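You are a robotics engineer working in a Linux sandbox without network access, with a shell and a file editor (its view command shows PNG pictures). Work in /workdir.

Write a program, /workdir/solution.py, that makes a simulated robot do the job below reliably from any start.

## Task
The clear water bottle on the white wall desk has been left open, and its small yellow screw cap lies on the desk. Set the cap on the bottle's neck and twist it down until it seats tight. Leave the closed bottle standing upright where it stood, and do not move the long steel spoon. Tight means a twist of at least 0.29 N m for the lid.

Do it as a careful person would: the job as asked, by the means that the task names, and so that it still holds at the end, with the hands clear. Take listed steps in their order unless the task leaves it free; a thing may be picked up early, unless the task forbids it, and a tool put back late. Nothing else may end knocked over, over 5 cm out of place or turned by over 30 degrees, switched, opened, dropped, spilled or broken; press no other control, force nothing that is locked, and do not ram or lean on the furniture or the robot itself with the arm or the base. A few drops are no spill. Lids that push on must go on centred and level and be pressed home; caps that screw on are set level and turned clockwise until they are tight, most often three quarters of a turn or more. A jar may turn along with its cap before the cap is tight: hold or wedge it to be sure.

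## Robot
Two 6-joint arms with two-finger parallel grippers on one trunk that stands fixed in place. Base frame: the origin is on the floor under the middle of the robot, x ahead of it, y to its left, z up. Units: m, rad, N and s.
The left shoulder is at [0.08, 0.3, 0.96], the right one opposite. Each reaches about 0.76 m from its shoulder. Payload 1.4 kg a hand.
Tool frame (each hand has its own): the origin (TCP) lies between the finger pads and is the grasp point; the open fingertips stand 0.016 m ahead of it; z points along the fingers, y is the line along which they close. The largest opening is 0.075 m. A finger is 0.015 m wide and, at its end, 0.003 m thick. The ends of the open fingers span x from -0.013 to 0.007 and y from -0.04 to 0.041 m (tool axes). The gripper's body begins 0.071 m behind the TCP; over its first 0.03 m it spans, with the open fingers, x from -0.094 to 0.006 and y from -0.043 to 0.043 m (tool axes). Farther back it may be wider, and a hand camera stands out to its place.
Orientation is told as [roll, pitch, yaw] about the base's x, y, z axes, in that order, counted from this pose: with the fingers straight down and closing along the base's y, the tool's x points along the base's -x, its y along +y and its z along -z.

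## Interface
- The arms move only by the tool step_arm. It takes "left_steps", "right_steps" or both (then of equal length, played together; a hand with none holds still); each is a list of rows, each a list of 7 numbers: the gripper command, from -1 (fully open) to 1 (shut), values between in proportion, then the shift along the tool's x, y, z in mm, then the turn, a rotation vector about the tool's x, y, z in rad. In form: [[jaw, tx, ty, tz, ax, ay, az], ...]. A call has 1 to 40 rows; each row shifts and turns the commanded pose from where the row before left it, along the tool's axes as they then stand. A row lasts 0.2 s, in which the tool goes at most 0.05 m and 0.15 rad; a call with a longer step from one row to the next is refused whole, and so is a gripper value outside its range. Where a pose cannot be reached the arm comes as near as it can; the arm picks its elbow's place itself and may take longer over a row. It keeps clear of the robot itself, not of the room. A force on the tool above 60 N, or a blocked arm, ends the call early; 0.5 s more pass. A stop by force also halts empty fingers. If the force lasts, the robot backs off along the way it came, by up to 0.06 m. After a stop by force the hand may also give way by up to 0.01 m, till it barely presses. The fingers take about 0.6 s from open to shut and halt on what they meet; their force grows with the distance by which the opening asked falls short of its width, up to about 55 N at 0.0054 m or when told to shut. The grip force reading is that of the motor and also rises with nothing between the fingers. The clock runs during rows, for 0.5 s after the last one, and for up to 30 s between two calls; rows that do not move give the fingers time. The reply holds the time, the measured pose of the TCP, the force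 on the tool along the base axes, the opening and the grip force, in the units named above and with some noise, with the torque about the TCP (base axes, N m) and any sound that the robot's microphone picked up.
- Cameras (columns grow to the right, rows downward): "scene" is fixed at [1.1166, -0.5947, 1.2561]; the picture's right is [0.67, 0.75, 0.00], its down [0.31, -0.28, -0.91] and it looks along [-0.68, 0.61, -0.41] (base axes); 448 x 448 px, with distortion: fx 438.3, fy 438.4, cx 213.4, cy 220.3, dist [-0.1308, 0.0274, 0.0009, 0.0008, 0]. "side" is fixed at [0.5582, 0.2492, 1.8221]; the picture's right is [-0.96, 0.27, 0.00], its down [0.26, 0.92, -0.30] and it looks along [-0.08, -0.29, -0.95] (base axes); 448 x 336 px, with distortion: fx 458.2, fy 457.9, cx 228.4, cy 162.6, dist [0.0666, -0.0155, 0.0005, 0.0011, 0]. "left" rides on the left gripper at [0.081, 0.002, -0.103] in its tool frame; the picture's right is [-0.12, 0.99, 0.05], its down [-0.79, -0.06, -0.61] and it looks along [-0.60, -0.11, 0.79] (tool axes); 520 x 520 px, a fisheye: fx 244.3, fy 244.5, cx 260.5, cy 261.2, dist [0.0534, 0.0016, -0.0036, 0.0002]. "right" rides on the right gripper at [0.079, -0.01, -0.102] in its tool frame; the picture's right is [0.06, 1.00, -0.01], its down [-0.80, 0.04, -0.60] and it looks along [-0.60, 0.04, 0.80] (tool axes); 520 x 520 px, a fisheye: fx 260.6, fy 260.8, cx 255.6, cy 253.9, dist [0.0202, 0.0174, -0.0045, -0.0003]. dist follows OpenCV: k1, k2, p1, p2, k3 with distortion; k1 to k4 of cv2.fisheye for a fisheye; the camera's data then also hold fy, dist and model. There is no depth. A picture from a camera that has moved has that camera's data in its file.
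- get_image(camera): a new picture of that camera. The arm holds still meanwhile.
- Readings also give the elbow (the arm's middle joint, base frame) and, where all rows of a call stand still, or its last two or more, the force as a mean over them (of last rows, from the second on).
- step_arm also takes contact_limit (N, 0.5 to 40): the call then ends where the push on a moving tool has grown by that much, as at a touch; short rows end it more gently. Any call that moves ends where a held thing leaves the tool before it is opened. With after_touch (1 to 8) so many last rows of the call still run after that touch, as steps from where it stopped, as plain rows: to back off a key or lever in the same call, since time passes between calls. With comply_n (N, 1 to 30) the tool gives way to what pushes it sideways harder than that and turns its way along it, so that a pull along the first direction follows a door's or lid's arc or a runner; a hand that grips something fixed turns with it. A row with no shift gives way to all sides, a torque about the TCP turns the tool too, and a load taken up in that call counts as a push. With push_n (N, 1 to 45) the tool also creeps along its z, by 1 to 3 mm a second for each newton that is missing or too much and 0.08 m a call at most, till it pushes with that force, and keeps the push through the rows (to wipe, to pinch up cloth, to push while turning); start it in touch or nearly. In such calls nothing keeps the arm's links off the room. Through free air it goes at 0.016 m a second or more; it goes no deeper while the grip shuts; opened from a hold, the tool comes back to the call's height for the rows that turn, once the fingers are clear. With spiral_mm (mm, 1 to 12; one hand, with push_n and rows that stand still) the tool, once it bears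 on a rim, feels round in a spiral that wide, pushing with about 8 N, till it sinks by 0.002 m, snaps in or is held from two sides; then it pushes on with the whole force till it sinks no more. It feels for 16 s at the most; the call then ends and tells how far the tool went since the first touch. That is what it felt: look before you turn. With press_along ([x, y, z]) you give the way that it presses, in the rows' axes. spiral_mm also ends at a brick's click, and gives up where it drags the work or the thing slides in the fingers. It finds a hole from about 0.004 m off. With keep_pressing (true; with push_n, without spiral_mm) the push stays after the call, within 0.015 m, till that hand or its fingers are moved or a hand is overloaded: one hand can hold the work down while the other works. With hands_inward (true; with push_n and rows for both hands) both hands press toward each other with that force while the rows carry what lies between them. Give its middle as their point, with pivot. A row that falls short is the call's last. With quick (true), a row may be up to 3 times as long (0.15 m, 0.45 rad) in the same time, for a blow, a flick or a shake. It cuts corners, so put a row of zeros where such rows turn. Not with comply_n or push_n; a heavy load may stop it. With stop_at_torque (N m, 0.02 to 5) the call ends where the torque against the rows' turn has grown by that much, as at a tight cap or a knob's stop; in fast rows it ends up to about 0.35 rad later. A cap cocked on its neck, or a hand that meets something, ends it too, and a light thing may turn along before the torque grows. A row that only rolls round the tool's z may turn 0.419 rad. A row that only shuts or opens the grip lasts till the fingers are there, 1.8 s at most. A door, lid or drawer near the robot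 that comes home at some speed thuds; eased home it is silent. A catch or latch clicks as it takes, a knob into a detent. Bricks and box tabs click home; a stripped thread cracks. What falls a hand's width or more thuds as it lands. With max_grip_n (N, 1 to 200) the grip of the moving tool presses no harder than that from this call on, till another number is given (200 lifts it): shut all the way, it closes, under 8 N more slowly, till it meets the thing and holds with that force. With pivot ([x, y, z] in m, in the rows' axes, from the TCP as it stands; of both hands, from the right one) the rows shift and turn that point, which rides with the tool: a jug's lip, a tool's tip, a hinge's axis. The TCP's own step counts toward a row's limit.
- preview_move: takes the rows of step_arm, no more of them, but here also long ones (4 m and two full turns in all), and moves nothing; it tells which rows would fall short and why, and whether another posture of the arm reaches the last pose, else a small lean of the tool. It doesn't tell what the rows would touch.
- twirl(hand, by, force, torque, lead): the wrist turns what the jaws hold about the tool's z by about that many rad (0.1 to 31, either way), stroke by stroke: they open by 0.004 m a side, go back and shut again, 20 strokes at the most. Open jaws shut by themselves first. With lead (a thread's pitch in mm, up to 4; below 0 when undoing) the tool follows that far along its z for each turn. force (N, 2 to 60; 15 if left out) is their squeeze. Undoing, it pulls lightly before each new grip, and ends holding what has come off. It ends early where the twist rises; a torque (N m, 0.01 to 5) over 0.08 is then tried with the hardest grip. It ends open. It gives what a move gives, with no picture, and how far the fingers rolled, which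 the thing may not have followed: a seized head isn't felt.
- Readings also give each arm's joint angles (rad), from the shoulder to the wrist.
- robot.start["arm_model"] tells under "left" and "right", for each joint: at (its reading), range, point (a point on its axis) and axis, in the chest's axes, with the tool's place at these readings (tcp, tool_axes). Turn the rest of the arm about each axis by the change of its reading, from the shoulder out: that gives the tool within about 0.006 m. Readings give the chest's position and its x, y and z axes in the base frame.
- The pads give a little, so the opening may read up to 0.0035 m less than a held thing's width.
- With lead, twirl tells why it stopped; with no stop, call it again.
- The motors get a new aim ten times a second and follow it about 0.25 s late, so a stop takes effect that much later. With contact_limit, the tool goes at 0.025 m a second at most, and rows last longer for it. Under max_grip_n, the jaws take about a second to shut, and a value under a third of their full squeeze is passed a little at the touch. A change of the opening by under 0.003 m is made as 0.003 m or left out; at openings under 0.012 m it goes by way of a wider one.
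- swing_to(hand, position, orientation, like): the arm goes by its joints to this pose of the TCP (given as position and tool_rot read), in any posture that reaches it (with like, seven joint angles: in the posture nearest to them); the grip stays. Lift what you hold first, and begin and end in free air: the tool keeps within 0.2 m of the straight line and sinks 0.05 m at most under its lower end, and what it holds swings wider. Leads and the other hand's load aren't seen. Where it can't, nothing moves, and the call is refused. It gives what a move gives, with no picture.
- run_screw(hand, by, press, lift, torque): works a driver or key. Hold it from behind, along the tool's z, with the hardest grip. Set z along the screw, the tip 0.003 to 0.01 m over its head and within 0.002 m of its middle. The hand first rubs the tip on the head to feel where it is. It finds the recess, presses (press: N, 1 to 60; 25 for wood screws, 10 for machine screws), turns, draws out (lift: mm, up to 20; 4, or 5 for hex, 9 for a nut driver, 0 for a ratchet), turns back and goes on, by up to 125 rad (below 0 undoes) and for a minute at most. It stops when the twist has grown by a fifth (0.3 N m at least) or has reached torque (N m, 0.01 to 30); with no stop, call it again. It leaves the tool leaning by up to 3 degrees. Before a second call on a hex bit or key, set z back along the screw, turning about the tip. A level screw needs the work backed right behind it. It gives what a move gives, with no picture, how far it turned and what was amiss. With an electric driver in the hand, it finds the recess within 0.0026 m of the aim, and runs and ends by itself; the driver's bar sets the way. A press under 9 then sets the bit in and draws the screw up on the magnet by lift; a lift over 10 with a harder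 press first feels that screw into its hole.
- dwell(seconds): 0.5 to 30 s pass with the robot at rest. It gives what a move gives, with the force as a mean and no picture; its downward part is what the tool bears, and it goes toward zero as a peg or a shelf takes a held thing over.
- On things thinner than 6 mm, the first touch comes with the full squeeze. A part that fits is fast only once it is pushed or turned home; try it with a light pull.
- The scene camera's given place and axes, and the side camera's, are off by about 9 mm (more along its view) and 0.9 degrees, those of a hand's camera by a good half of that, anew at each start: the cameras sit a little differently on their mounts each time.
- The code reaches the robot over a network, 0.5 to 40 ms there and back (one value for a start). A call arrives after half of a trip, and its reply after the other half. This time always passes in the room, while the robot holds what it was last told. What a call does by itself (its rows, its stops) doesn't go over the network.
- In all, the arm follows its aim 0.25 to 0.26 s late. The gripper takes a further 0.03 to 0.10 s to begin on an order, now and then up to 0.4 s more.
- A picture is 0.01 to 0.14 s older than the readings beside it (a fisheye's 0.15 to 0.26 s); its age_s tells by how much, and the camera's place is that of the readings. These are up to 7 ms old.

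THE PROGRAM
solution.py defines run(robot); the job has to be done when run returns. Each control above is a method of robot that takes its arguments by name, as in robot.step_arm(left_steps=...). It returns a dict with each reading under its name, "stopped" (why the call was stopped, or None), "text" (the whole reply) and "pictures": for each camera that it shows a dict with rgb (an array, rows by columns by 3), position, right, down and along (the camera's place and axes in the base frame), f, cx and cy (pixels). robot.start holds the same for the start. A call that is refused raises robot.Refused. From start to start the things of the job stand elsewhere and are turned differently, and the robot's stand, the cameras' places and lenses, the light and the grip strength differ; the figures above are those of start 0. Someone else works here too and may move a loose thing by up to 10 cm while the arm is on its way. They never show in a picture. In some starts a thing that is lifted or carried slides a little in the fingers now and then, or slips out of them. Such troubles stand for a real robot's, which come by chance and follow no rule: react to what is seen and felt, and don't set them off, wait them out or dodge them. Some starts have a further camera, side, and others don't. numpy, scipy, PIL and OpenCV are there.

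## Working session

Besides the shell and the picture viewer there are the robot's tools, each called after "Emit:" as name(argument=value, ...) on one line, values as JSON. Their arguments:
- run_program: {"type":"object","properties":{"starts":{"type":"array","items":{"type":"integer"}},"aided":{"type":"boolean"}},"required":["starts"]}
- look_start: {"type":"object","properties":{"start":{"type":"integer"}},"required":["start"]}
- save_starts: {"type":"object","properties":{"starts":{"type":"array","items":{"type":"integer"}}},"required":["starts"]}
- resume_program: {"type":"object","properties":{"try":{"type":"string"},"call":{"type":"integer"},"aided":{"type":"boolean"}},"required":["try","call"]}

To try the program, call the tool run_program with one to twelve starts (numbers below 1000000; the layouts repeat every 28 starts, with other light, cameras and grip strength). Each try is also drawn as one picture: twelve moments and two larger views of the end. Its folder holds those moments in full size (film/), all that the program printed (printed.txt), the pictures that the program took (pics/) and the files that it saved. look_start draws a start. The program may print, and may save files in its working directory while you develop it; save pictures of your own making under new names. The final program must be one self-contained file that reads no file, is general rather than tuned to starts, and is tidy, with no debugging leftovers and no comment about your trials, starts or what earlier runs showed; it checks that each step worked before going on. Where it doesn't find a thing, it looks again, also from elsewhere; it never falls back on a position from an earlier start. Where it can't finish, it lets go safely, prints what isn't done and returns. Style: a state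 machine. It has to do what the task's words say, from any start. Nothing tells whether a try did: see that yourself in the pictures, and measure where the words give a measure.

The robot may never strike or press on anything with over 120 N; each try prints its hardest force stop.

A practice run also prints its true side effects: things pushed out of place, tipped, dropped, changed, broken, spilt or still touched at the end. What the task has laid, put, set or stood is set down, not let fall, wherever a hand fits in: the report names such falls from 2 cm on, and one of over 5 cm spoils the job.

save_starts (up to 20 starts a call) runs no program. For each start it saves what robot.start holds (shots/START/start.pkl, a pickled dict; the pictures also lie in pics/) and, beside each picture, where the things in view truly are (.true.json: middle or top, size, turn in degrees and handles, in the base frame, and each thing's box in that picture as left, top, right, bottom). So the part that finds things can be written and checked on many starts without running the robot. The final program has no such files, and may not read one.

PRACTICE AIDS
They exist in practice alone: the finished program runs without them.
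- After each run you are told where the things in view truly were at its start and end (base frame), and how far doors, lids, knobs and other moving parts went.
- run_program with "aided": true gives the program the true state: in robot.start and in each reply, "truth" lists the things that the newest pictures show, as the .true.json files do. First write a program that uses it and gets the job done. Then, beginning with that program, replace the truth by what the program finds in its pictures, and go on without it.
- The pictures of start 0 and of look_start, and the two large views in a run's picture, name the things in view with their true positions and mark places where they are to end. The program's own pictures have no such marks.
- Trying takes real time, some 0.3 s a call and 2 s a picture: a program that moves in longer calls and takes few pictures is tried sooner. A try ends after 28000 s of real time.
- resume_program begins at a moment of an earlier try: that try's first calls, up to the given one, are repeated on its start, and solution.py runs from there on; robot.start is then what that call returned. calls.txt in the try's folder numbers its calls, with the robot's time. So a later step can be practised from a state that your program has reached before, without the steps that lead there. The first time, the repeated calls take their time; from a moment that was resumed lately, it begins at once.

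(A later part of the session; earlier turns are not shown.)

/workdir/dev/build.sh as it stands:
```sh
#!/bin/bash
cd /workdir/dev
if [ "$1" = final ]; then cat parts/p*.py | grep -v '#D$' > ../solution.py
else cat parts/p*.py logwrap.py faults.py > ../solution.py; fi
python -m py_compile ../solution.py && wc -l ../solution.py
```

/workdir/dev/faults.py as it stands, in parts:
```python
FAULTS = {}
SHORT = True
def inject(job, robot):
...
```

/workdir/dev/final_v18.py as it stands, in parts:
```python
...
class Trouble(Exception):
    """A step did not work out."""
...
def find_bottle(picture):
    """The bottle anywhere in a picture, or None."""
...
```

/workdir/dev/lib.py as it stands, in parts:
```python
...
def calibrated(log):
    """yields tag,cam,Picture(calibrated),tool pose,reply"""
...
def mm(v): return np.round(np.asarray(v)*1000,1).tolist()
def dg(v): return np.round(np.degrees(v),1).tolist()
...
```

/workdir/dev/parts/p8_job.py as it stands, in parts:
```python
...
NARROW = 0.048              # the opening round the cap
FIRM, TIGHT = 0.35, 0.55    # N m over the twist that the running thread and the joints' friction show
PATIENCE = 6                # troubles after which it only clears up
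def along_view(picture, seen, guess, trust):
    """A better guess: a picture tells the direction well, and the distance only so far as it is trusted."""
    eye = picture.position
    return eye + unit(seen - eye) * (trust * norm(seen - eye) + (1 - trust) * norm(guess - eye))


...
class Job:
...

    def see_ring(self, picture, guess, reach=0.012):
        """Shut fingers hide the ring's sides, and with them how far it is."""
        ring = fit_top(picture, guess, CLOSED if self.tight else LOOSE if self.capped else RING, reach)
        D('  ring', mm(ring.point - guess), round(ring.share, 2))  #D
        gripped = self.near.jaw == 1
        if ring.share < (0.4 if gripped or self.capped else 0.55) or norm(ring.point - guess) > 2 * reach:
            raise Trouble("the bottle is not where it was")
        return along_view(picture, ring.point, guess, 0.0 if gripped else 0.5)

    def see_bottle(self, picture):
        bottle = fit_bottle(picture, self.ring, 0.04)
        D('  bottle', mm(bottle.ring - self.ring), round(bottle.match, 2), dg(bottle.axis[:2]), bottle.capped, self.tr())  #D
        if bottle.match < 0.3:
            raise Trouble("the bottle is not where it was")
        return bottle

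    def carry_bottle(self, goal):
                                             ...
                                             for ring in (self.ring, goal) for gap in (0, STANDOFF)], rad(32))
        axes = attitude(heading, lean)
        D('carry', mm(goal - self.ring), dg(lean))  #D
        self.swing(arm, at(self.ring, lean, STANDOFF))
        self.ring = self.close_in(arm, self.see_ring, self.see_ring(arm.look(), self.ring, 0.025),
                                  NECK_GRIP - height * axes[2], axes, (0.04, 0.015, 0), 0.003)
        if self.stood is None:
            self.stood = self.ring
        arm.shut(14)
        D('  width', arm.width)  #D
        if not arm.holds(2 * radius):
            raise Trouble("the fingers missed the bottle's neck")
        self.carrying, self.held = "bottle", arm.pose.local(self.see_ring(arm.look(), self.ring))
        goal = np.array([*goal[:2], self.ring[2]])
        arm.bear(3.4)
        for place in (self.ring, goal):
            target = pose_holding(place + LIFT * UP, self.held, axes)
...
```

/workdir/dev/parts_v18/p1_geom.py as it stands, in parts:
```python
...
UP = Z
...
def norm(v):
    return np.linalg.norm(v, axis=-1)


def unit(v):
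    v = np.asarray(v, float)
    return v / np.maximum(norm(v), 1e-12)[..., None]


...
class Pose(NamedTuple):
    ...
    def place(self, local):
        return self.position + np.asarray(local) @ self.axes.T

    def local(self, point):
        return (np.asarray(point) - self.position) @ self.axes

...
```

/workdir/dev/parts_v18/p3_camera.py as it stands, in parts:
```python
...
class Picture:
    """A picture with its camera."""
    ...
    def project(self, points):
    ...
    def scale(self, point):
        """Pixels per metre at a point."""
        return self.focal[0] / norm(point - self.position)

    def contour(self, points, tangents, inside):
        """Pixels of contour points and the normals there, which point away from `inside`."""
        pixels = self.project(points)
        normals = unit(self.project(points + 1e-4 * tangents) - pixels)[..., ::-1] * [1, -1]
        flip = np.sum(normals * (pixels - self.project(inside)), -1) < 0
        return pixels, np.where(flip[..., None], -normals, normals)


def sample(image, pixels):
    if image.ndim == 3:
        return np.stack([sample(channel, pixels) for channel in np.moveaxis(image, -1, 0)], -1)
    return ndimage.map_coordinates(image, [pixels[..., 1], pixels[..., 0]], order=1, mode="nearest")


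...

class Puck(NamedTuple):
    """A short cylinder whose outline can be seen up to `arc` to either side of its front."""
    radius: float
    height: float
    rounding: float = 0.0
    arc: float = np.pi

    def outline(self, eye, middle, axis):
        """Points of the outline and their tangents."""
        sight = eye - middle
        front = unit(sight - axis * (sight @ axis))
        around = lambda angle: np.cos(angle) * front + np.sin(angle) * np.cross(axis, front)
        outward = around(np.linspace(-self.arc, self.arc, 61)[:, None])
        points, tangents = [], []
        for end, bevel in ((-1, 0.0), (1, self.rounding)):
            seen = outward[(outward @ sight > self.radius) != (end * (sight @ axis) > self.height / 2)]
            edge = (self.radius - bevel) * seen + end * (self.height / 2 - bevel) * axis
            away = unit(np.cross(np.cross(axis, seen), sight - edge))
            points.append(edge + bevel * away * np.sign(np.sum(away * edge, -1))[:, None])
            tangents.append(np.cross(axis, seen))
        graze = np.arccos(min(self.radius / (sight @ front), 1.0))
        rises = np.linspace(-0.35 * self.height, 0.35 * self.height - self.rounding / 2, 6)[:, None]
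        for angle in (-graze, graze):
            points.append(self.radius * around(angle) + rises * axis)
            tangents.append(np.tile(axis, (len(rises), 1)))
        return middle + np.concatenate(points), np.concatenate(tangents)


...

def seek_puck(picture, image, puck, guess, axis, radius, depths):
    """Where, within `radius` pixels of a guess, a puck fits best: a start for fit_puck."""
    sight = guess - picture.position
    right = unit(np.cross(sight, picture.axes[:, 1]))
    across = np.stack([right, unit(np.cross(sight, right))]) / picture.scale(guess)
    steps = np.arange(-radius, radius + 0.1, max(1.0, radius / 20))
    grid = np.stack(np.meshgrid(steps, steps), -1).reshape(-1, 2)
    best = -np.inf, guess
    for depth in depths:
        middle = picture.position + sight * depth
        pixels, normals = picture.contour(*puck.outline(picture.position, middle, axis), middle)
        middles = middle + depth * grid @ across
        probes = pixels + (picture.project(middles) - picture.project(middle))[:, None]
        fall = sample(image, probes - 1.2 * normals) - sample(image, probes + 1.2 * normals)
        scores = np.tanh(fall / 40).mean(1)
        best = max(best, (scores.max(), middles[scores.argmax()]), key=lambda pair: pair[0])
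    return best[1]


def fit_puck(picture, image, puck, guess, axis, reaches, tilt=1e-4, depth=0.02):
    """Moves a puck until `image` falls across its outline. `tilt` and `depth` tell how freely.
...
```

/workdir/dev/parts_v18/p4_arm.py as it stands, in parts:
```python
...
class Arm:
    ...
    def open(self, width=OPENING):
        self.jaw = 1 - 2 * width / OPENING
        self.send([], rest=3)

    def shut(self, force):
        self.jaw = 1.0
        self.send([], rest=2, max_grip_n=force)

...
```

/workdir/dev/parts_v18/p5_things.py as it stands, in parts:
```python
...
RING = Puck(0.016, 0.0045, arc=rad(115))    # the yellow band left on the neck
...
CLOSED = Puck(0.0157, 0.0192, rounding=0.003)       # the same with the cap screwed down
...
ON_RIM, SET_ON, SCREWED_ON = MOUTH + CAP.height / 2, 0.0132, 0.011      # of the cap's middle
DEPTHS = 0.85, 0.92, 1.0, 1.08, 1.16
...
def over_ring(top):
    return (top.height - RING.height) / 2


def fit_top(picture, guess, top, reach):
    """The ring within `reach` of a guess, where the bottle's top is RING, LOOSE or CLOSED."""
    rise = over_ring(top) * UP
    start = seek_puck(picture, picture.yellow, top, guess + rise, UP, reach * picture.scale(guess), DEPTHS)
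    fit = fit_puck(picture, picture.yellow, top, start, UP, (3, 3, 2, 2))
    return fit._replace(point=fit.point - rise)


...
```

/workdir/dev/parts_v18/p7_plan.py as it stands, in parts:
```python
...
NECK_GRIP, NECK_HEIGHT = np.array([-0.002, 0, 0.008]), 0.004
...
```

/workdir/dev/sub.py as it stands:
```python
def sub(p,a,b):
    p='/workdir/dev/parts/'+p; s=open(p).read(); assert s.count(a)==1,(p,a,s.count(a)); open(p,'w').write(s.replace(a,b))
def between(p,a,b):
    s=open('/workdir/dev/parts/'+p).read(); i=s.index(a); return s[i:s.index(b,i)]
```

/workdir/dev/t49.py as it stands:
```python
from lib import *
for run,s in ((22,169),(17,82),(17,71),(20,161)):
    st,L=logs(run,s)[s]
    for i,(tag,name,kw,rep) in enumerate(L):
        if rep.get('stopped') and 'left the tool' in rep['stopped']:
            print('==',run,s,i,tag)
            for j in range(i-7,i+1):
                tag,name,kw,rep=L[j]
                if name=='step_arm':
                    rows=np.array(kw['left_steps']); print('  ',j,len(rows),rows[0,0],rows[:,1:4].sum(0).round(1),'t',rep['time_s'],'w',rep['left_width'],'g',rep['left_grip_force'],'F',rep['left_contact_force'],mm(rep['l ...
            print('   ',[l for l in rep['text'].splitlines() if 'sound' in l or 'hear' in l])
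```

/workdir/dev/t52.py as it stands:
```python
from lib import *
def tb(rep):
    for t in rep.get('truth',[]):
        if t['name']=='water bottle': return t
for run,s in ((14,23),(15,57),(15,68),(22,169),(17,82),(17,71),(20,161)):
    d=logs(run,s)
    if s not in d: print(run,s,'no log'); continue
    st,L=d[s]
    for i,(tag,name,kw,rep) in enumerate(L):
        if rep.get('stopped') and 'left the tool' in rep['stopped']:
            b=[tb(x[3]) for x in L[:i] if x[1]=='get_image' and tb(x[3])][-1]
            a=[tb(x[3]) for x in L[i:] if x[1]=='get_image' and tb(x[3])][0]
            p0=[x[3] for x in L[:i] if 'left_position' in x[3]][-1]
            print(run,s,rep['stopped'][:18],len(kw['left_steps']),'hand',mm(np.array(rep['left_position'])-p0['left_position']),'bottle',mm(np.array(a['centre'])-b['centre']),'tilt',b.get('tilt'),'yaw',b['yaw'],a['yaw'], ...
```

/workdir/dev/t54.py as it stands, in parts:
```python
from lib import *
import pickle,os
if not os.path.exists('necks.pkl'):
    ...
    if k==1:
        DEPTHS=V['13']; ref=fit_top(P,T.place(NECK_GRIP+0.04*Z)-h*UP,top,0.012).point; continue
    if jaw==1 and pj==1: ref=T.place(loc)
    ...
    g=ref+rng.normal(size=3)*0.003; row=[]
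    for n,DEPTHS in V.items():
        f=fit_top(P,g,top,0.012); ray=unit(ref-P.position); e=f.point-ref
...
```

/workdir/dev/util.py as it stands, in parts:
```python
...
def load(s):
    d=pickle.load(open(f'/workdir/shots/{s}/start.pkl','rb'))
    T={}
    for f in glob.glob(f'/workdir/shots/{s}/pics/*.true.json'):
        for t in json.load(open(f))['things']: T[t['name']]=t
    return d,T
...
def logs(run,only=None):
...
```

```bash
cd /workdir/dev && sed -i 's/^import pickle,os/import pickle,os,lib/; s/DEPTHS=V\[/lib.DEPTHS=V[/; s/for n,DEPTHS in/for n,lib.DEPTHS in/' t54.py && time python t54.py
```

```text
341
ring open 0 70 | old: 0.3+-1.4 max 7 lat 4.9 sh 0.56 | 9: 0.2+-1.3 max 4 lat 4.9 sh 0.56 | 13: 0.2+-1.3 max 4 lat 4.9 sh 0.56
ring open 50 17 | old: 3.3+-8.1 max 21 lat 4.0 sh 0.62 | 9: 3.3+-8.2 max 21 lat 4.0 sh 0.60 | 13: 3.3+-8.2 max 21 lat 4.0 sh 0.60
ring shut 0 84 | old: 5.3+-4.4 max 17 lat 7.9 sh 0.36 | 9: 5.3+-4.4 max 17 lat 7.9 sh 0.37 | 13: 5.3+-4.4 max 17 lat 7.9 sh 0.37
ring shut 50 14 | old: 4.6+-4.9 max 10 lat 2.0 sh 0.60 | 9: 4.6+-4.9 max 10 lat 2.0 sh 0.60 | 13: 4.6+-4.9 max 10 lat 2.0 sh 0.60
closed open 0 38 | old: -0.3+-1.1 max 3 lat 4.5 sh 0.38 | 9: -0.3+-1.1 max 3 lat 4.5 sh 0.38 | 13: -0.3+-1.1 max 3 lat 4.5 sh 0.38
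closed open 50 2 | old: 9.1+-1.8 max 11 lat 0.9 sh 0.59 | 9: 9.1+-1.7 max 11 lat 0.9 sh 0.56 | 13: 9.1+-1.7 max 11 lat 0.9 sh 0.56
closed shut 0 54 | old: 0.7+-3.0 max 11 lat 4.0 sh 0.38 | 9: 0.4+-2.6 max 11 lat 4.0 sh 0.38 | 13: 0.7+-3.0 max 11 lat 4.0 sh 0.38
closed shut 50 3 | old: 12.9+-1.1 max 14 lat 1.4 sh 0.59 | 9: 12.9+-1.1 max 14 lat 1.4 sh 0.59 | 13: 12.3+-1.5 max 14 lat 1.4 sh 0.59
real	1m5.090s
user	1m4.955s
sys	0m0.171s
```

```bash
cd /workdir/dev && cat > t55.py <<'E'
from lib import *
import pickle,os,lib
S=pickle.load(open('necks.pkl','rb'))
rng=np.random.default_rng(0)
def seek2(picture, image, puck, guess, axis, radius, depths, w):
    sight = guess - picture.position
    right = unit(np.cross(sight, picture.axes[:, 1]))
    across = np.stack([right, unit(np.cross(sight, right))]) / picture.scale(guess)
    steps = np.arange(-radius, radius + 0.1, max(1.0, radius / 20))
    grid = np.stack(np.meshgrid(steps, steps), -1).reshape(-1, 2)
    best = -np.inf, guess
    for depth in depths:
        middle = picture.position + sight * depth
        pixels, normals = picture.contour(*puck.outline(picture.position, middle, axis), middle)
        middles = middle + depth * grid @ across
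        probes = pixels + (picture.project(middles) - picture.project(middle))[:, None]
        fall = sample(image, probes - 1.2 * normals) - sample(image, probes + 1.2 * normals)
        W=np.ones(len(pixels)); W[-12:]=w
        scores = np.tanh(fall / 40)@W/W.sum()
        best = max(best, (scores.max(), middles[scores.argmax()]), key=lambda pair: pair[0])
    return best[1]
def ft(P,guess,top,reach,w,depths):
    rise = over_ring(top) * UP
    start = seek2(P, P.yellow, top, guess + rise, UP, reach * P.scale(guess), depths,w)
    fit = fit_puck(P, P.yellow, top, start, UP, (3, 3, 2, 2))
    return fit._replace(point=fit.point - rise)
D9=np.geomspace(0.86,1.16,9)
V={'old':(1,DEPTHS),'w3':(3,DEPTHS),'w3,9':(3,D9)}
R=[]
for run,s,tag,k,jaw,d,T in S:
    P=Picture(d);T=Pose(*T); top=RING if tag=='shift_bottle' else CLOSED; h=NECK_HEIGHT if top==RING else SCREWED_ON
    if k==1:
        ref=fit_top(P,T.place(NECK_GRIP+0.04*Z)-h*UP,top,0.012).point; continue
    if jaw==1 and pj==1: ref=T.place(loc)
    pj=jaw; loc=T.local(ref)
    g=ref+rng.normal(size=3)*0.003; row=[]
    for n,v in V.items():
        f=ft(P,g,top,0.012,*v); ray=unit(ref-P.position); e=f.point-ref
        row+=[1000*e@ray,1000*norm(np.cross(e,ray)),f.share]
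    R.append((top==RING,jaw==1,np.degrees(np.arccos(-T.axes[2,2])),run,s,k,*row))
    if R[-1][2]>50 and jaw!=1: print(np.round(R[-1],1),mm((P.position-ref)[2]))
R=np.array(R)
for ring in (1,0):
  for j in (0,1):
    for lo,hi in ((0,50),(50,90)):
        m=(R[:,0]==ring)&(R[:,1]==j)&(R[:,2]>=lo)&(R[:,2]<hi)
        if m.sum(): print('ring' if ring else 'closed','shut' if j else 'open',lo,m.sum(),*[f'| {n}: {R[m,6+3*i].mean():.1f}+-{R[m,6+3*i].std():.1f} max {np.abs(R[m,6+3*i]).max():.0f} lat {R[m,7+3*i].max():.1f} sh {R[m,8+3*i].min():.2f}' for i,n in enumerate(V)])
E
time python t55.py
```

```text
[  1.    0.   61.3  22.  169.    2.    7.    0.3   0.8   7.    0.3   0.8   7.7   0.4   0.8] -11.1
[  1.    0.   61.3  22.  169.    3.    1.3   0.8   0.7   0.7   0.8   0.7   0.7   0.8   0.7] -19.6
[  1.    0.   51.   22.  169.    2.   -1.6   1.7   0.7  -1.6   1.7   0.7  -1.6   1.7   0.7] 12.9
[  1.    0.   50.9  22.  169.    3.   -2.3   2.1   0.7  -2.3   2.1   0.7  -2.3   2.1   0.7] 3.5
[  0.    0.   62.1  22.  169.    2.    7.3   0.7   0.8   7.3   0.7   0.8   7.3   0.7   0.8] -9.7
[  0.    0.   62.4  22.  169.    3.   11.    0.9   0.6  11.    0.9   0.6   9.9   0.9   0.6] -15.5
[ 1.   0.  68.4 27.  23.   2.  -0.6  2.2  0.7 -0.6  2.2  0.7 -0.6  2.2  0.7] -22.7
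[ 1.   0.  68.2 27.  23.   3.  -0.1  4.   0.7 -0.1  4.   0.7 -0.1  4.   0.7] -28.8
[ 1.   0.  61.8 27.  57.   2.  -2.   0.7  0.8 -2.   0.7  0.8 -2.   0.7  0.8] -2.5
[ 1.   0.  61.6 27.  57.   3.  -2.6  0.6  0.8 -2.6  0.6  0.8 -2.6  0.6  0.8] -11.4
[ 1.   0.  63.5 27.  57.   4.  -2.6  1.6  0.7 -2.6  1.6  0.7 -2.6  1.6  0.7] -14.3
[ 1.   0.  62.1 27.  57.   5.  21.4  2.7  0.6 21.4  2.7  0.6 -2.9  1.4  0.8] -9.4
[ 1.   0.  63.9 27.  57.   6.  -2.9  0.7  0.7 -2.9  0.7  0.7 -2.9  0.7  0.7] -13.6
[ 1.   0.  65.1 27.  57.   7.  -3.4  0.8  0.7 -3.4  0.8  0.7 -3.4  0.8  0.7] -17.6
[ 1.   0.  62.3 27.  57.   8.  20.2  0.7  0.6 -2.7  2.6  0.8 -2.7  2.6  0.8] -10.3
[ 1.   0.  59.6 27.  57.   2.  -1.9  0.7  0.9 -1.9  0.7  0.9 -1.9  0.7  0.9] 0.6
[ 1.   0.  59.7 27.  57.   3.  17.1  3.4  0.7 -2.6  0.8  0.7 -0.3  0.4  0.6] -6.2
[  1.    0.   61.7  27.  169.    2.    7.2   0.5   0.8   7.2   0.5   0.8   7.1   0.5   0.8] -13.0
[  1.    0.   61.2  27.  169.    3.    1.9   1.3   0.7   1.9   1.3   0.7   1.9   1.3   0.7] -19.7
ring open 0 70 | old: 0.3+-1.4 max 7 lat 4.9 sh 0.56 | w3: 0.2+-1.3 max 3 lat 4.9 sh 0.56 | w3,9: 0.2+-1.3 max 4 lat 4.9 sh 0.56
ring open 50 17 | old: 3.3+-8.1 max 21 lat 4.0 sh 0.62 | w3: 0.8+-6.0 max 21 lat 4.0 sh 0.64 | w3,9: -0.5+-3.2 max 8 lat 4.0 sh 0.64
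ring shut 0 84 | old: 5.3+-4.4 max 17 lat 7.9 sh 0.36 | w3: 5.2+-4.3 max 17 lat 7.9 sh 0.37 | w3,9: 5.2+-4.3 max 17 lat 4.9 sh 0.37
ring shut 50 14 | old: 4.6+-4.9 max 10 lat 2.0 sh 0.60 | w3: 4.6+-4.9 max 10 lat 2.0 sh 0.60 | w3,9: 4.6+-4.9 max 10 lat 2.0 sh 0.60
closed open 0 38 | old: -0.3+-1.1 max 3 lat 4.5 sh 0.38 | w3: -0.3+-1.1 max 3 lat 4.5 sh 0.38 | w3,9: -0.3+-1.1 max 3 lat 4.5 sh 0.38
closed open 50 2 | old: 9.1+-1.8 max 11 lat 0.9 sh 0.59 | w3: 9.1+-1.8 max 11 lat 0.9 sh 0.59 | w3,9: 8.6+-1.3 max 10 lat 0.9 sh 0.56
closed shut 0 54 | old: 0.7+-3.0 max 11 lat 4.0 sh 0.38 | w3: 0.3+-2.2 max 9 lat 4.0 sh 0.38 | w3,9: 0.7+-3.0 max 11 lat 4.0 sh 0.38
closed shut 50 3 | old: 12.9+-1.1 max 14 lat 1.4 sh 0.59 | w3: 12.6+-0.7 max 14 lat 1.3 sh 0.60 | w3,9: 12.2+-1.6 max 14 lat 1.4 sh 0.60
real	0m50.620s
user	0m49.978s
sys	0m0.247s
```

```bash
cd /workdir/dev && python - <<'E'
from sub import *
import glob
print([f for f in glob.glob('parts/*.py')])
sub('p3_camera.py','''def seek_puck(picture, image, puck, guess, axis, radius, depths):
    """Where, within `radius` pixels of a guess, a puck fits best: a start for fit_puck."""''',
'''def seek_puck(picture, image, puck, guess, axis, radius, depths, sides=1.0):
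    """Where, within `radius` pixels of a guess, a puck fits best. Its straight sides count so many times."""''')
sub('p3_camera.py','''        scores = np.tanh(fall / 40).mean(1)
''','''        weights = np.where(np.arange(len(pixels))[::-1] < 2 * SIDE_POINTS, sides, 1.0)
        scores = np.average(np.tanh(fall / 40), axis=1, weights=weights)
''')
sub('p3_camera.py','self.rounding / 2, 6)[:, None]','self.rounding / 2, SIDE_POINTS)[:, None]')
sub('p3_camera.py','''class Puck(NamedTuple):''','''SIDE_POINTS = 6


class Puck(NamedTuple):''')
sub('p3_camera.py','''"""Points of the outline and their tangents."""''','''"""Points of the outline, those of the two straight sides last, and their tangents."""''')
sub('p5_things.py','''    rise = over_ring(top) * UP
    start = seek_puck(picture, picture.yellow, top, guess + rise, UP, reach * picture.scale(guess), DEPTHS)
''','''    rise, depths = over_ring(top) * UP, np.geomspace(DEPTHS[0], DEPTHS[-1], 9)
    start = seek_puck(picture, picture.yellow, top, guess + rise, UP, reach * picture.scale(guess), depths,
                      sides=3.0 if top == RING else 1.0)
''')
print(between('p8_job.py','    def see_ring','    def see_bottle'))
E
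```

```text
['parts/p7_plan.py', 'parts/p4_arm.py', 'parts/p5_things.py', 'parts/p2_link.py', 'parts/p0_head.py', 'parts/p3_camera.py', 'parts/p6_find.py', 'parts/p1_geom.py', 'parts/p8_job.py']
    def see_ring(self, picture, guess, reach=0.012):
        """Shut fingers hide the ring's sides, and with them how far it is."""
        ring = fit_top(picture, guess, CLOSED if self.tight else LOOSE if self.capped else RING, reach)
        D('  ring', mm(ring.point - guess), round(ring.share, 2))  #D
        gripped = self.near.jaw == 1
        if ring.share < (0.4 if gripped or self.capped else 0.55) or norm(ring.point - guess) > 2 * reach:
            raise Trouble("the bottle is not where it was")
        return along_view(picture, ring.point, guess, 0.0 if gripped else 0.5)
```

```bash
cd /workdir/dev && nproc && python - <<'E'
from sub import *
sub('p5_things.py',''', depths,
                      sides=3.0 if top == RING else 1.0)''',', depths, sides=3)')
sub('p8_job.py',between('p8_job.py','        gripped = self.near.jaw == 1','    def see_bottle'),
'''        gripped = self.near.jaw == 1
        seen = along_view(picture, ring.point, guess, 0.0 if gripped else 1.0)
        if ring.share < (0.3 if gripped else 0.4 if self.capped else 0.55) or norm(seen - guess) > 2 * reach:
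            raise Trouble("the bottle is not where it was")
        return along_view(picture, seen, guess, 0.5)

''')
E
cat > t56.py <<'E'
import os; os.environ['OMP_NUM_THREADS']=os.environ['OPENBLAS_NUM_THREADS']='1'
from lib import *
import final_v18 as O, multiprocessing as mp
cv2.setNumThreads(1)
def job(a):
    run,s=a; out=[]
    for n,(tag,c,P,T,rep) in enumerate(calibrated(logs(run,s)[s])):
        if tag in('survey','study') or (tag in('bring_cap','resume') and abs(T.axes[2,2])<0.6):
            o,w=O.find_bottle(P),find_bottle(P)
            out.append((run,s,n,tag,c,None if o is None else tuple(o),None if w is None else tuple(w)))
    return out
J=[(int(d.split('/')[-1][:3]),int(d.split('_start')[1])) for d in glob.glob('/workdir/runs/0*_start*') if os.path.exists(d+'/part0000.pkl') and int(d.split('/')[-1][:3]) in(17,18,21,22,27)]
with mp.Pool(min(4,os.cpu_count())) as p: R=sum(p.map(job,J),[])
print(len(R),'found',sum(r[5] is not None for r in R),sum(r[6] is not None for r in R))
for r in R:
    o,w=r[5:]
    if (o is None)!=(w is None) or o is not None and (norm(o[0]-w[0])>0.004 or o[3]!=w[3] or norm(o[1]-w[1])>0.02):
        print(r[:5],*[None if x is None else (mm(x[0]),dg(x[1][:2]),round(x[2],2),x[3]) for x in(o,w)])
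E
time timeout 570 python t56.py
```

```text
2
real	9m30.011s
user	0m0.304s
sys	0m0.092s
```

```bash
cd /workdir/dev && pkill -f t56.py; free -g | head -2; cat > t56.py <<'E'
import os; os.environ['OMP_NUM_THREADS']=os.environ['OPENBLAS_NUM_THREADS']='1'
from lib import *
import final_v18 as O
cv2.setNumThreads(1)
N=[0,0,0]
J=sorted((int(d.split('/')[-1][:3]),int(d.split('_start')[1])) for d in glob.glob('/workdir/runs/0*_start*') if os.path.exists(d+'/part0000.pkl') and d.split('/')[-1][1:3] in sys.argv[1:])
for run,s in J:
    for n,(tag,c,P,T,rep) in enumerate(calibrated(logs(run,s)[s])):
        if tag in('survey','study') or (tag in('bring_cap','resume') and abs(T.axes[2,2])<0.6):
            o,w=O.find_bottle(P),find_bottle(P); N[0]+=1; N[1]+=o is not None; N[2]+=w is not None
            if (o is None)!=(w is None) or o is not None and (norm(o[0]-w[0])>0.004 or o[3]!=w[3] or norm(o[1]-w[1])>0.02):
                print(run,s,n,tag,c,*[None if x is None else (mm(x[0]),dg(x[1][:2]),float(round(x[2],2)),x[3]) for x in(o,w)],flush=True)
print('pictures, found old, new',N)
E
(python t56.py 17 22 > t56a.txt 2>&1 &) ; (python t56.py 18 21 > t56b.txt 2>&1 &); sleep 560; cat t56a.txt t56b.txt | cut -c1-200
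```

```text
               total        used        free      shared  buff/cache   available
Mem:               3           0           2           0           0           3
17 77 1 survey right ([411.1, 47.1, 967.6], [-3.4, -3.5], 0.7099999785423279, False) ([413.2, 52.0, 964.9], [-3.0, -2.4], 0.699999988079071, False)
22 169 61 survey right ([558.7, 165.4, 936.4], [-1.5, 2.0], 0.6800000071525574, True) ([560.3, 168.1, 935.6], [-0.8, 3.1], 0.6800000071525574, True)
22 174 18 survey right ([469.0, 129.2, 941.6], [-1.6, 0.3], 0.6800000071525574, False) ([467.1, 125.4, 943.5], [-2.1, -0.3], 0.6800000071525574, False)
18 108 0 survey left ([476.5, -145.6, 933.3], [1.1, -0.1], 0.7400000095367432, False) ([475.5, -143.6, 932.9], [-0.1, 1.8], 0.7400000095367432, False)
18 123 1 survey right ([496.9, 286.9, 948.7], [-1.9, 0.4], 0.5600000023841858, False) ([493.6, 278.7, 951.7], [-2.2, -1.0], 0.5600000023841858, False)
18 136 0 survey left ([481.9, -148.8, 933.3], [2.2, -1.6], 0.7099999785423279, False) ([483.5, -152.2, 931.7], [2.7, -2.5], 0.7099999785423279, False)
18 136 3 survey right ([484.2, -127.6, 924.0], [1.3, 1.4], 0.5899999737739563, False) ([487.3, -122.3, 920.1], [2.3, 2.7], 0.5899999737739563, False)
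21 168 3 survey left ([515.8, 199.4, 941.2], [-3.5, -1.0], 0.8999999761581421, False) ([517.5, 197.4, 939.8], [-2.2, -2.7], 0.8999999761581421, False)
pictures, found old, new [188, 160, 160]
```

```bash
cd /workdir/dev && for i in $(seq 50); do pgrep -f t56.py >/dev/null || break; sleep 10; done; tail -n 3 t56a.txt t56b.txt | cut -c1-200
```

```text
==> t56a.txt <==
22 174 18 survey right ([469.0, 129.2, 941.6], [-1.6, 0.3], 0.6800000071525574, False) ([467.1, 125.4, 943.5], [-2.1, -0.3], 0.6800000071525574, False)
22 217 31 bring_cap left ([451.2, 62.3, 952.8], [-1.8, 0.8], 0.8100000023841858, False) ([448.4, 63.9, 953.6], [-3.0, 1.4], 0.8199999928474426, False)
pictures, found old, new [238, 209, 209]

==> t56b.txt <==
18 136 3 survey right ([484.2, -127.6, 924.0], [1.3, 1.4], 0.5899999737739563, False) ([487.3, -122.3, 920.1], [2.3, 2.7], 0.5899999737739563, False)
21 168 3 survey left ([515.8, 199.4, 941.2], [-3.5, -1.0], 0.8999999761581421, False) ([517.5, 197.4, 939.8], [-2.2, -2.7], 0.8999999761581421, False)
pictures, found old, new [188, 160, 160]
```

```bash
cd /workdir/dev && python - <<'E'
from sub import *
sub('../faults.py',"SHORT = True","SHORT = False")
sub('p8_job.py',"arm.shut(14)","arm.shut(GENTLE)")
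sub('p8_job.py',"FIRM, TIGHT =","GENTLE = 14                 # N on the carried bottle: a hard pinch would flick it over if it slid out\nFIRM, TIGHT =")
E
./build.sh; python -c "
print([1400+k for k in (23,1,12,15,26,6,16,8,14,9,3,22)])"
```

```text
1560 ../solution.py
[1423, 1401, 1412, 1415, 1426, 1406, 1416, 1408, 1414, 1409, 1403, 1422]
```

Emit:
run_program(starts=[1423,1401,1412,1415,1426,1406,1416,1408,1414,1409,1403,1422], aided=true)

```text
start 1423: the program ran to its end; ended at 404 s after 287 calls; force stops 0; side effects: none; picture: runs/028_start1423/film.png
truly, at the start (base frame, m): water bottle middle [0.733, 0.126, 0.847], turned 29.0 degrees; long spoon middle [0.796, -0.081, 0.743], turned 33.0 degrees; lid middle [0.662, 0.067, 0.747], turned -47.0 degrees
truly, at the end (base frame, m): water bottle middle [0.733, 0.126, 0.847], turned 27.0 degrees; long spoon middle [0.796, -0.081, 0.743], turned 33.0 degrees; lid middle [0.733, 0.126, 0.951], turned -4.0 degrees
truly, parts that move: cardboard box left flap turns from -90 (shut) to 60 (open) degrees: 58.8 at the start, 58.8 to 58.8 on the way, 58.8 at the end; hamper lid turns from 0 (shut) to 60 (open) degrees: -0 at the start, -0 to -0 on the way, -0 at the end
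Done: the cap was turned by 269 degrees, until the twist read 0.87 N m, and the bottle stands where it stood.

start 1401: the program ran to its end; ended at 420 s after 304 calls; force stops 0; side effects: none; picture: runs/028_start1401/film.png
truly, at the start (base frame, m): water bottle middle [0.715, 0.107, 0.839], turned 70.0 degrees; long spoon middle [0.762, -0.136, 0.734], turned 28.0 degrees; lid middle [0.64, 0.021, 0.739], turned -52.0 degrees
truly, at the end (base frame, m): water bottle middle [0.725, 0.108, 0.839], turned 69.0 degrees; long spoon middle [0.762, -0.136, 0.734], turned 28.0 degrees; lid middle [0.725, 0.108, 0.942], turned -5.0 degrees
truly, parts that move: cardboard box left flap turns from -90 (shut) to 60 (open) degrees: 11.4 at the start, 11.4 to 11.4 on the way, 11.4 at the end; hamper lid turns from 0 (shut) to 60 (open) degrees: -0 at the start, -0 to -0 on the way, -0 at the end
Done: the cap was turned by 273 degrees, until the twist read 0.70 N m, and the bottle stands where it stood.

start 1412: the program ran to its end; ended at 451 s after 313 calls; force stops 0; side effects: none; picture: runs/028_start1412/film.png
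truly, at the start (base frame, m): water bottle middle [0.49, 0.156, 0.839], turned 65.0 degrees; long spoon middle [0.783, -0.051, 0.735], turned 35.0 degrees; lid middle [0.643, 0.091, 0.739], turned -45.0 degrees
truly, at the end (base frame, m): water bottle middle [0.498, 0.154, 0.839], turned 58.0 degrees; long spoon middle [0.783, -0.051, 0.735], turned 35.0 degrees; lid middle [0.498, 0.154, 0.943], turned -12.0 degrees
truly, parts that move: cardboard box left flap turns from -90 (shut) to 60 (open) degrees: 39.9 at the start, 39.9 to 39.9 on the way, 39.9 at the end; hamper lid turns from 0 (shut) to 60 (open) degrees: -0 at the start, -0 to -0 on the way, -0 at the end
Trouble: the left arm was stopped: stopped in row 9 (left hand): the held thing left the tool; the commanded pose is now the measured one
Trouble: the left arm was stopped: stopped in row 9 (left hand): the held thing left the tool; the commanded pose is now the measured one
Done: the cap was turned by 271 degrees, until the twist read 0.73 N m, and the bottle stands where it stood.

start 1415: the program ran to its end; ended at 349 s after 267 calls; force stops 0; side effects: none; picture: runs/028_start1415/film.png
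truly, at the start (base frame, m): water bottle middle [0.492, 0.118, 0.84], turned -147.0 degrees; long spoon middle [0.683, -0.155, 0.735], turned 29.0 degrees; lid middle [0.558, 0.001, 0.74], turned -51.0 degrees
truly, at the end (base frame, m): water bottle middle [0.494, 0.119, 0.84], turned -147.0 degrees; long spoon middle [0.683, -0.155, 0.735], turned 29.0 degrees; lid middle [0.494, 0.119, 0.943], turned 30.0 degrees
truly, parts that move: cardboard box left flap turns from -90 (shut) to 60 (open) degrees: 40.5 at the start, 40.5 to 40.5 on the way, 40.5 at the end; hamper lid turns from 0 (shut) to 60 (open) degrees: -0 at the start, -0 to -0 on the way, -0 at the end
Done: the cap was turned by 270 degrees, until the twist read 0.63 N m, and the bottle stands where it stood.

start 1426: the program ran to its end; ended at 353 s after 258 calls; force stops 0; side effects: none; picture: runs/028_start1426/film.png
truly, at the start (base frame, m): water bottle middle [0.611, 0.216, 0.85], turned -24.0 degrees; long spoon middle [0.719, 0.011, 0.746], turned 42.0 degrees; lid middle [0.563, 0.136, 0.75], turned -38.0 degrees
truly, at the end (base frame, m): water bottle middle [0.608, 0.223, 0.85], turned -25.0 degrees; long spoon middle [0.719, 0.011, 0.746], turned 42.0 degrees; lid middle [0.608, 0.223, 0.954], turned -4.0 degrees
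truly, parts that move: cardboard box left flap turns from -90 (shut) to 60 (open) degrees: 45.6 at the start, 45.6 to 45.6 on the way, 45.6 at the end; hamper lid turns from 0 (shut) to 60 (open) degrees: -0 at the start, -0 to -0 on the way, -0 at the end
Done: the cap was turned by 273 degrees, until the twist read 0.80 N m, and the bottle stands where it stood.

start 1406: the program ran to its end; ended at 372 s after 270 calls; force stops 0; side effects: none; picture: runs/028_start1406/film.png
truly, at the start (base frame, m): water bottle middle [0.519, 0.048, 0.842], turned -4.0 degrees; long spoon middle [0.747, -0.066, 0.738], turned 34.0 degrees; lid middle [0.609, 0.079, 0.742], turned -46.0 degrees
truly, at the end (base frame, m): water bottle middle [0.516, 0.056, 0.842], turned -6.0 degrees; long spoon middle [0.747, -0.066, 0.738], turned 34.0 degrees; lid middle [0.516, 0.056, 0.946], turned -9.0 degrees
truly, parts that move: cardboard box left flap turns from -90 (shut) to 60 (open) degrees: 20.9 at the start, 20.9 to 20.9 on the way, 20.9 at the end; hamper lid turns from 0 (shut) to 60 (open) degrees: -0 at the start, -0 to -0 on the way, -0 at the end
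Done: the cap was turned by 269 degrees, until the twist read 0.66 N m, and the bottle stands where it stood.

start 1416: the program ran to its end; ended at 377 s after 286 calls; force stops 0; side effects: none; picture: runs/028_start1416/film.png
truly, at the start (base frame, m): water bottle middle [0.546, 0.188, 0.855], turned 7.0 degrees; long spoon middle [0.74, -0.06, 0.751], turned 34.0 degrees; lid middle [0.601, 0.084, 0.755], turned -46.0 degrees
truly, at the end (base frame, m): water bottle middle [0.541, 0.187, 0.855], turned 2.0 degrees; long spoon middle [0.74, -0.06, 0.751], turned 34.0 degrees; lid middle [0.541, 0.187, 0.959], turned -14.0 degrees
truly, parts that move: cardboard box left flap turns from -90 (shut) to 60 (open) degrees: 50.9 at the start, 50.9 to 50.9 on the way, 50.9 at the end; hamper lid turns from 0 (shut) to 60 (open) degrees: -0 at the start, -0 to -0 on the way, -0 at the end
Done: the cap was turned by 276 degrees, until the twist read 0.73 N m, and the bottle stands where it stood.

start 1408: the program ran to its end; ended at 380 s after 290 calls; force stops 0; side effects: none; picture: runs/028_start1408/film.png
truly, at the start (base frame, m): water bottle middle [0.584, 0.259, 0.846], turned -156.0 degrees; long spoon middle [0.769, 0.021, 0.742], turned 40.0 degrees; lid middle [0.616, 0.149, 0.746], turned -40.0 degrees
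truly, at the end (base frame, m): water bottle middle [0.588, 0.259, 0.846], turned -157.0 degrees; long spoon middle [0.769, 0.021, 0.742], turned 40.0 degrees; lid middle [0.588, 0.259, 0.95], turned 30.0 degrees
truly, parts that move: cardboard box left flap turns from -90 (shut) to 60 (open) degrees: 15 at the start, 15 to 15 on the way, 15 at the end; hamper lid turns from 0 (shut) to 60 (open) degrees: -0 at the start, -0 to -0 on the way, -0 at the end
Done: the cap was turned by 273 degrees, until the twist read 0.70 N m, and the bottle stands where it stood.

start 1414: the program ran to its end; ended at 369 s after 282 calls; force stops 0; side effects: none; picture: runs/028_start1414/film.png
truly, at the start (base frame, m): water bottle middle [0.612, 0.228, 0.855], turned 11.0 degrees; long spoon middle [0.758, -0.08, 0.75], turned 33.0 degrees; lid middle [0.623, 0.067, 0.755], turned -47.0 degrees
truly, at the end (base frame, m): water bottle middle [0.615, 0.228, 0.855], turned 8.0 degrees; long spoon middle [0.758, -0.08, 0.75], turned 33.0 degrees; lid middle [0.615, 0.228, 0.958], turned -4.0 degrees
truly, parts that move: cardboard box left flap turns from -90 (shut) to 60 (open) degrees: 13.1 at the start, 13.1 to 13.1 on the way, 13.1 at the end; hamper lid turns from 0 (shut) to 60 (open) degrees: -0 at the start, -0 to -0 on the way, -0 at the end
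Done: the cap was turned by 275 degrees, until the twist read 0.76 N m, and the bottle stands where it stood.

start 1409: the program ran to its end; ended at 383 s after 271 calls; force stops 0; side effects: none; picture: runs/028_start1409/film.png
truly, at the start (base frame, m): water bottle middle [0.65, 0.102, 0.842], turned 87.0 degrees; long spoon middle [0.699, -0.117, 0.737], turned 30.0 degrees; lid middle [0.572, 0.037, 0.742], turned -50.0 degrees
truly, at the end (base frame, m): water bottle middle [0.657, 0.103, 0.842], turned 86.0 degrees; long spoon middle [0.699, -0.117, 0.737], turned 30.0 degrees; lid middle [0.657, 0.103, 0.945], turned -16.0 degrees
truly, parts that move: cardboard box left flap turns from -90 (shut) to 60 (open) degrees: 50.8 at the start, 50.8 to 50.8 on the way, 50.8 at the end; hamper lid turns from 0 (shut) to 60 (open) degrees: -0 at the start, -0 to -0 on the way, -0 at the end
Done: the cap was turned by 275 degrees, until the twist read 0.83 N m, and the bottle stands where it stood.

start 1403: the program ran to its end; ended at 308 s after 247 calls; force stops 0; side effects: none; picture: runs/028_start1403/film.png
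truly, at the start (base frame, m): water bottle middle [0.553, 0.21, 0.84], turned -153.0 degrees; long spoon middle [0.742, -0.057, 0.735], turned 34.0 degrees; lid middle [0.603, 0.087, 0.74], turned -46.0 degrees
truly, at the end (base frame, m): water bottle middle [0.551, 0.209, 0.84], turned -153.0 degrees; long spoon middle [0.742, -0.057, 0.735], turned 34.0 degrees; lid middle [0.551, 0.209, 0.943], turned -24.0 degrees
truly, parts that move: cardboard box left flap turns from -90 (shut) to 60 (open) degrees: 33.6 at the start, 33.6 to 33.6 on the way, 33.6 at the end; hamper lid turns from 0 (shut) to 60 (open) degrees: -0 at the start, -0 to -0 on the way, -0 at the end
Done: the cap was turned by 273 degrees, until the twist read 0.80 N m, and the bottle stands where it stood.

start 1422: the program ran to its end; ended at 278 s after 217 calls; force stops 0; side effects: none; picture: runs/028_start1422/film.png
truly, at the start (base frame, m): water bottle middle [0.525, 0.261, 0.843], turned 29.0 degrees; long spoon middle [0.736, 0.015, 0.739], turned 42.0 degrees; lid middle [0.581, 0.14, 0.743], turned -38.0 degrees
truly, at the end (base frame, m): water bottle middle [0.525, 0.26, 0.843], turned 29.0 degrees; long spoon middle [0.736, 0.015, 0.739], turned 42.0 degrees; lid middle [0.525, 0.26, 0.947], turned -17.0 degrees
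truly, parts that move: cardboard box left flap turns from -90 (shut) to 60 (open) degrees: 26.8 at the start, 26.8 to 26.8 on the way, 26.8 at the end; hamper lid turns from 0 (shut) to 60 (open) degrees: -0 at the start, -0 to -0 on the way, -0 at the end
Done: the cap was turned by 280 degrees, until the twist read 0.70 N m, and the bottle stands where it stood.
```

```bash
cd /workdir/dev; sed -i 's/^for run,s in .*/for run,s in eval(sys.argv[1]):/' t52.py t49.py && python t52.py '[(28,1412)]' && python t49.py '[(28,1412)]'; grep -E '^carry|width|short|lifted|down|TROUBLE' ../runs/028_start1412/trace.txt | sed 's/| lid.*//; s/the left arm.*one//' | cut -c1-150 | head -30
```

```text
28 1412 stopped in row 9 ( 9 hand [20.2, 37.2, 23.2] bottle [1.0, 20.0, -10.0] tilt 1 yaw 60.0 58.0 dt 2.4 ([0.488, 0.177, 0.839], 0)
28 1412 stopped in row 9 ( 9 hand [9.6, 37.0, 14.9] bottle [-4.0, 23.0, -10.0] tilt 1 yaw 59.0 62.0 dt 3.0 ([0.48, 0.201, 0.839], 0)
== 28 1412 27 shift_bottle
   20 4 -1.0 [-0.5 -0.6 -3.8] t 53.1 w 0.075 g 0.0 F [0.6, -0.3, 0.0] [485.0, 157.3, 943.5]
   21 2 1.0 [0. 0. 0.] t 57.2 w 0.0265 g 14.0 F [0.3, 0.2, -0.1] [485.0, 157.2, 943.5]
   23 8 1.0 [-17.9  -2.1  -7.2] t 59.4 w 0.0265 g 14.6 F [0.6, 0.3, -2.5] [485.2, 156.6, 944.2]
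   24 6 1.0 [-12.2  -2.7 -18.1] t 61.1 w 0.026 g 11.2 F [3.3, -0.7, -6.2] [482.4, 157.0, 954.5]
   25 8 1.0 [-4.2 -0.6 -1.7] t 63.2 w 0.026 g 10.6 F [1.5, -1.5, -5.7] [483.0, 156.4, 955.8]
   27 9 1.0 [-0.4 41.3 -5.3] t 65.6 w 0.0125 g 0.0 F [-2.2, 0.3, -2.6] [503.2, 193.6, 979.0]
    []
== 28 1412 59 shift_bottle
   53 4 -1.0 [ 1.   0.2 -3.4] t 122.4 w 0.075 g 0.1 F [-1.0, 0.1, -1.1] [484.8, 178.6, 945.8]
   54 2 1.0 [0. 0. 0.] t 126.7 w 0.0257 g 18.7 F [-2.3, 0.0, -0.5] [484.9, 179.0, 946.0]
   56 8 1.0 [-17.8  -1.9  -7. ] t 128.9 w 0.0257 g 18.3 F [-1.9, 0.3, -2.6] [485.2, 178.1, 946.8]
   57 6 1.0 [-11.3  -4.3 -17.2] t 130.6 w 0.0257 g 18.1 F [-1.1, 0.2, -7.6] [481.9, 176.9, 957.2]
   59 9 1.0 [ 5.8 40.9 -5.8] t 133.6 w 0.0083 g 0.1 F [-4.1, 0.2, -1.8] [491.5, 213.9, 972.1]
    []
carry [10.0, 40.0, 0.0] 32.0
  width 0.0265
  short 5.2 3.4 [-2.7, 0.1, 10.6] [-0.1, 0.9, 0.1] T: b[486.0, 158.0, 848.0] t1 y60.0 
  short 3.9 4.2 [-2.1, -0.6, 12.0] [-0.3, 0.8, 0.0] T: b[487.0, 157.0, 849.0] t1 y60.0 
  lifted T: b[487.0, 157.0, 849.0] t1 y60.0 
TROUBLE  T: b[488.0, 177.0, 839.0] t0 y58.0 
carry [0.0, 40.0, 0.0] 32.0
  width 0.0257
  short 4.9 3.4 [-2.4, 1.1, 11.0] [0.3, 0.9, 0.2] T: b[484.0, 178.0, 849.0] t1 y59.0 
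  lifted T: b[484.0, 178.0, 849.0] t1 y59.0 
TROUBLE  T: b[480.0, 201.0, 839.0] t0 y62.0 
  width 0.0305
  width 0.0587 T: b[482.0, 200.0, 839.0] t0 y61.0 
carry [4.8, -38.2, -0.5] 32.0
  width 0.031
  short 7.7 3.4 [-3.2, 0.9, 8.2] [0.0, 1.1, -0.0] T: b[479.0, 198.0, 845.0] t1 y59.0 
  short 0.4 4.6 [0.0, 0.0, 15.6] [-0.1, 0.2, -0.1] T: b[484.0, 197.0, 852.0] t0 y59.0 
  lifted T: b[484.0, 197.0, 852.0] t0 y59.0 
  short -1.1 4.6 [-0.7, -0.9, 17.1] [-0.4, 0.1, -0.3] T: b[492.0, 157.0, 855.0] t1 y59.0 
  lifted T: b[492.0, 157.0, 855.0] t1 y59.0 
  down [1.4, -0.7, 0.2] [-0.9  0.2  2.4] T: b[495.0, 155.0, 840.0] t1 y58.0 
```

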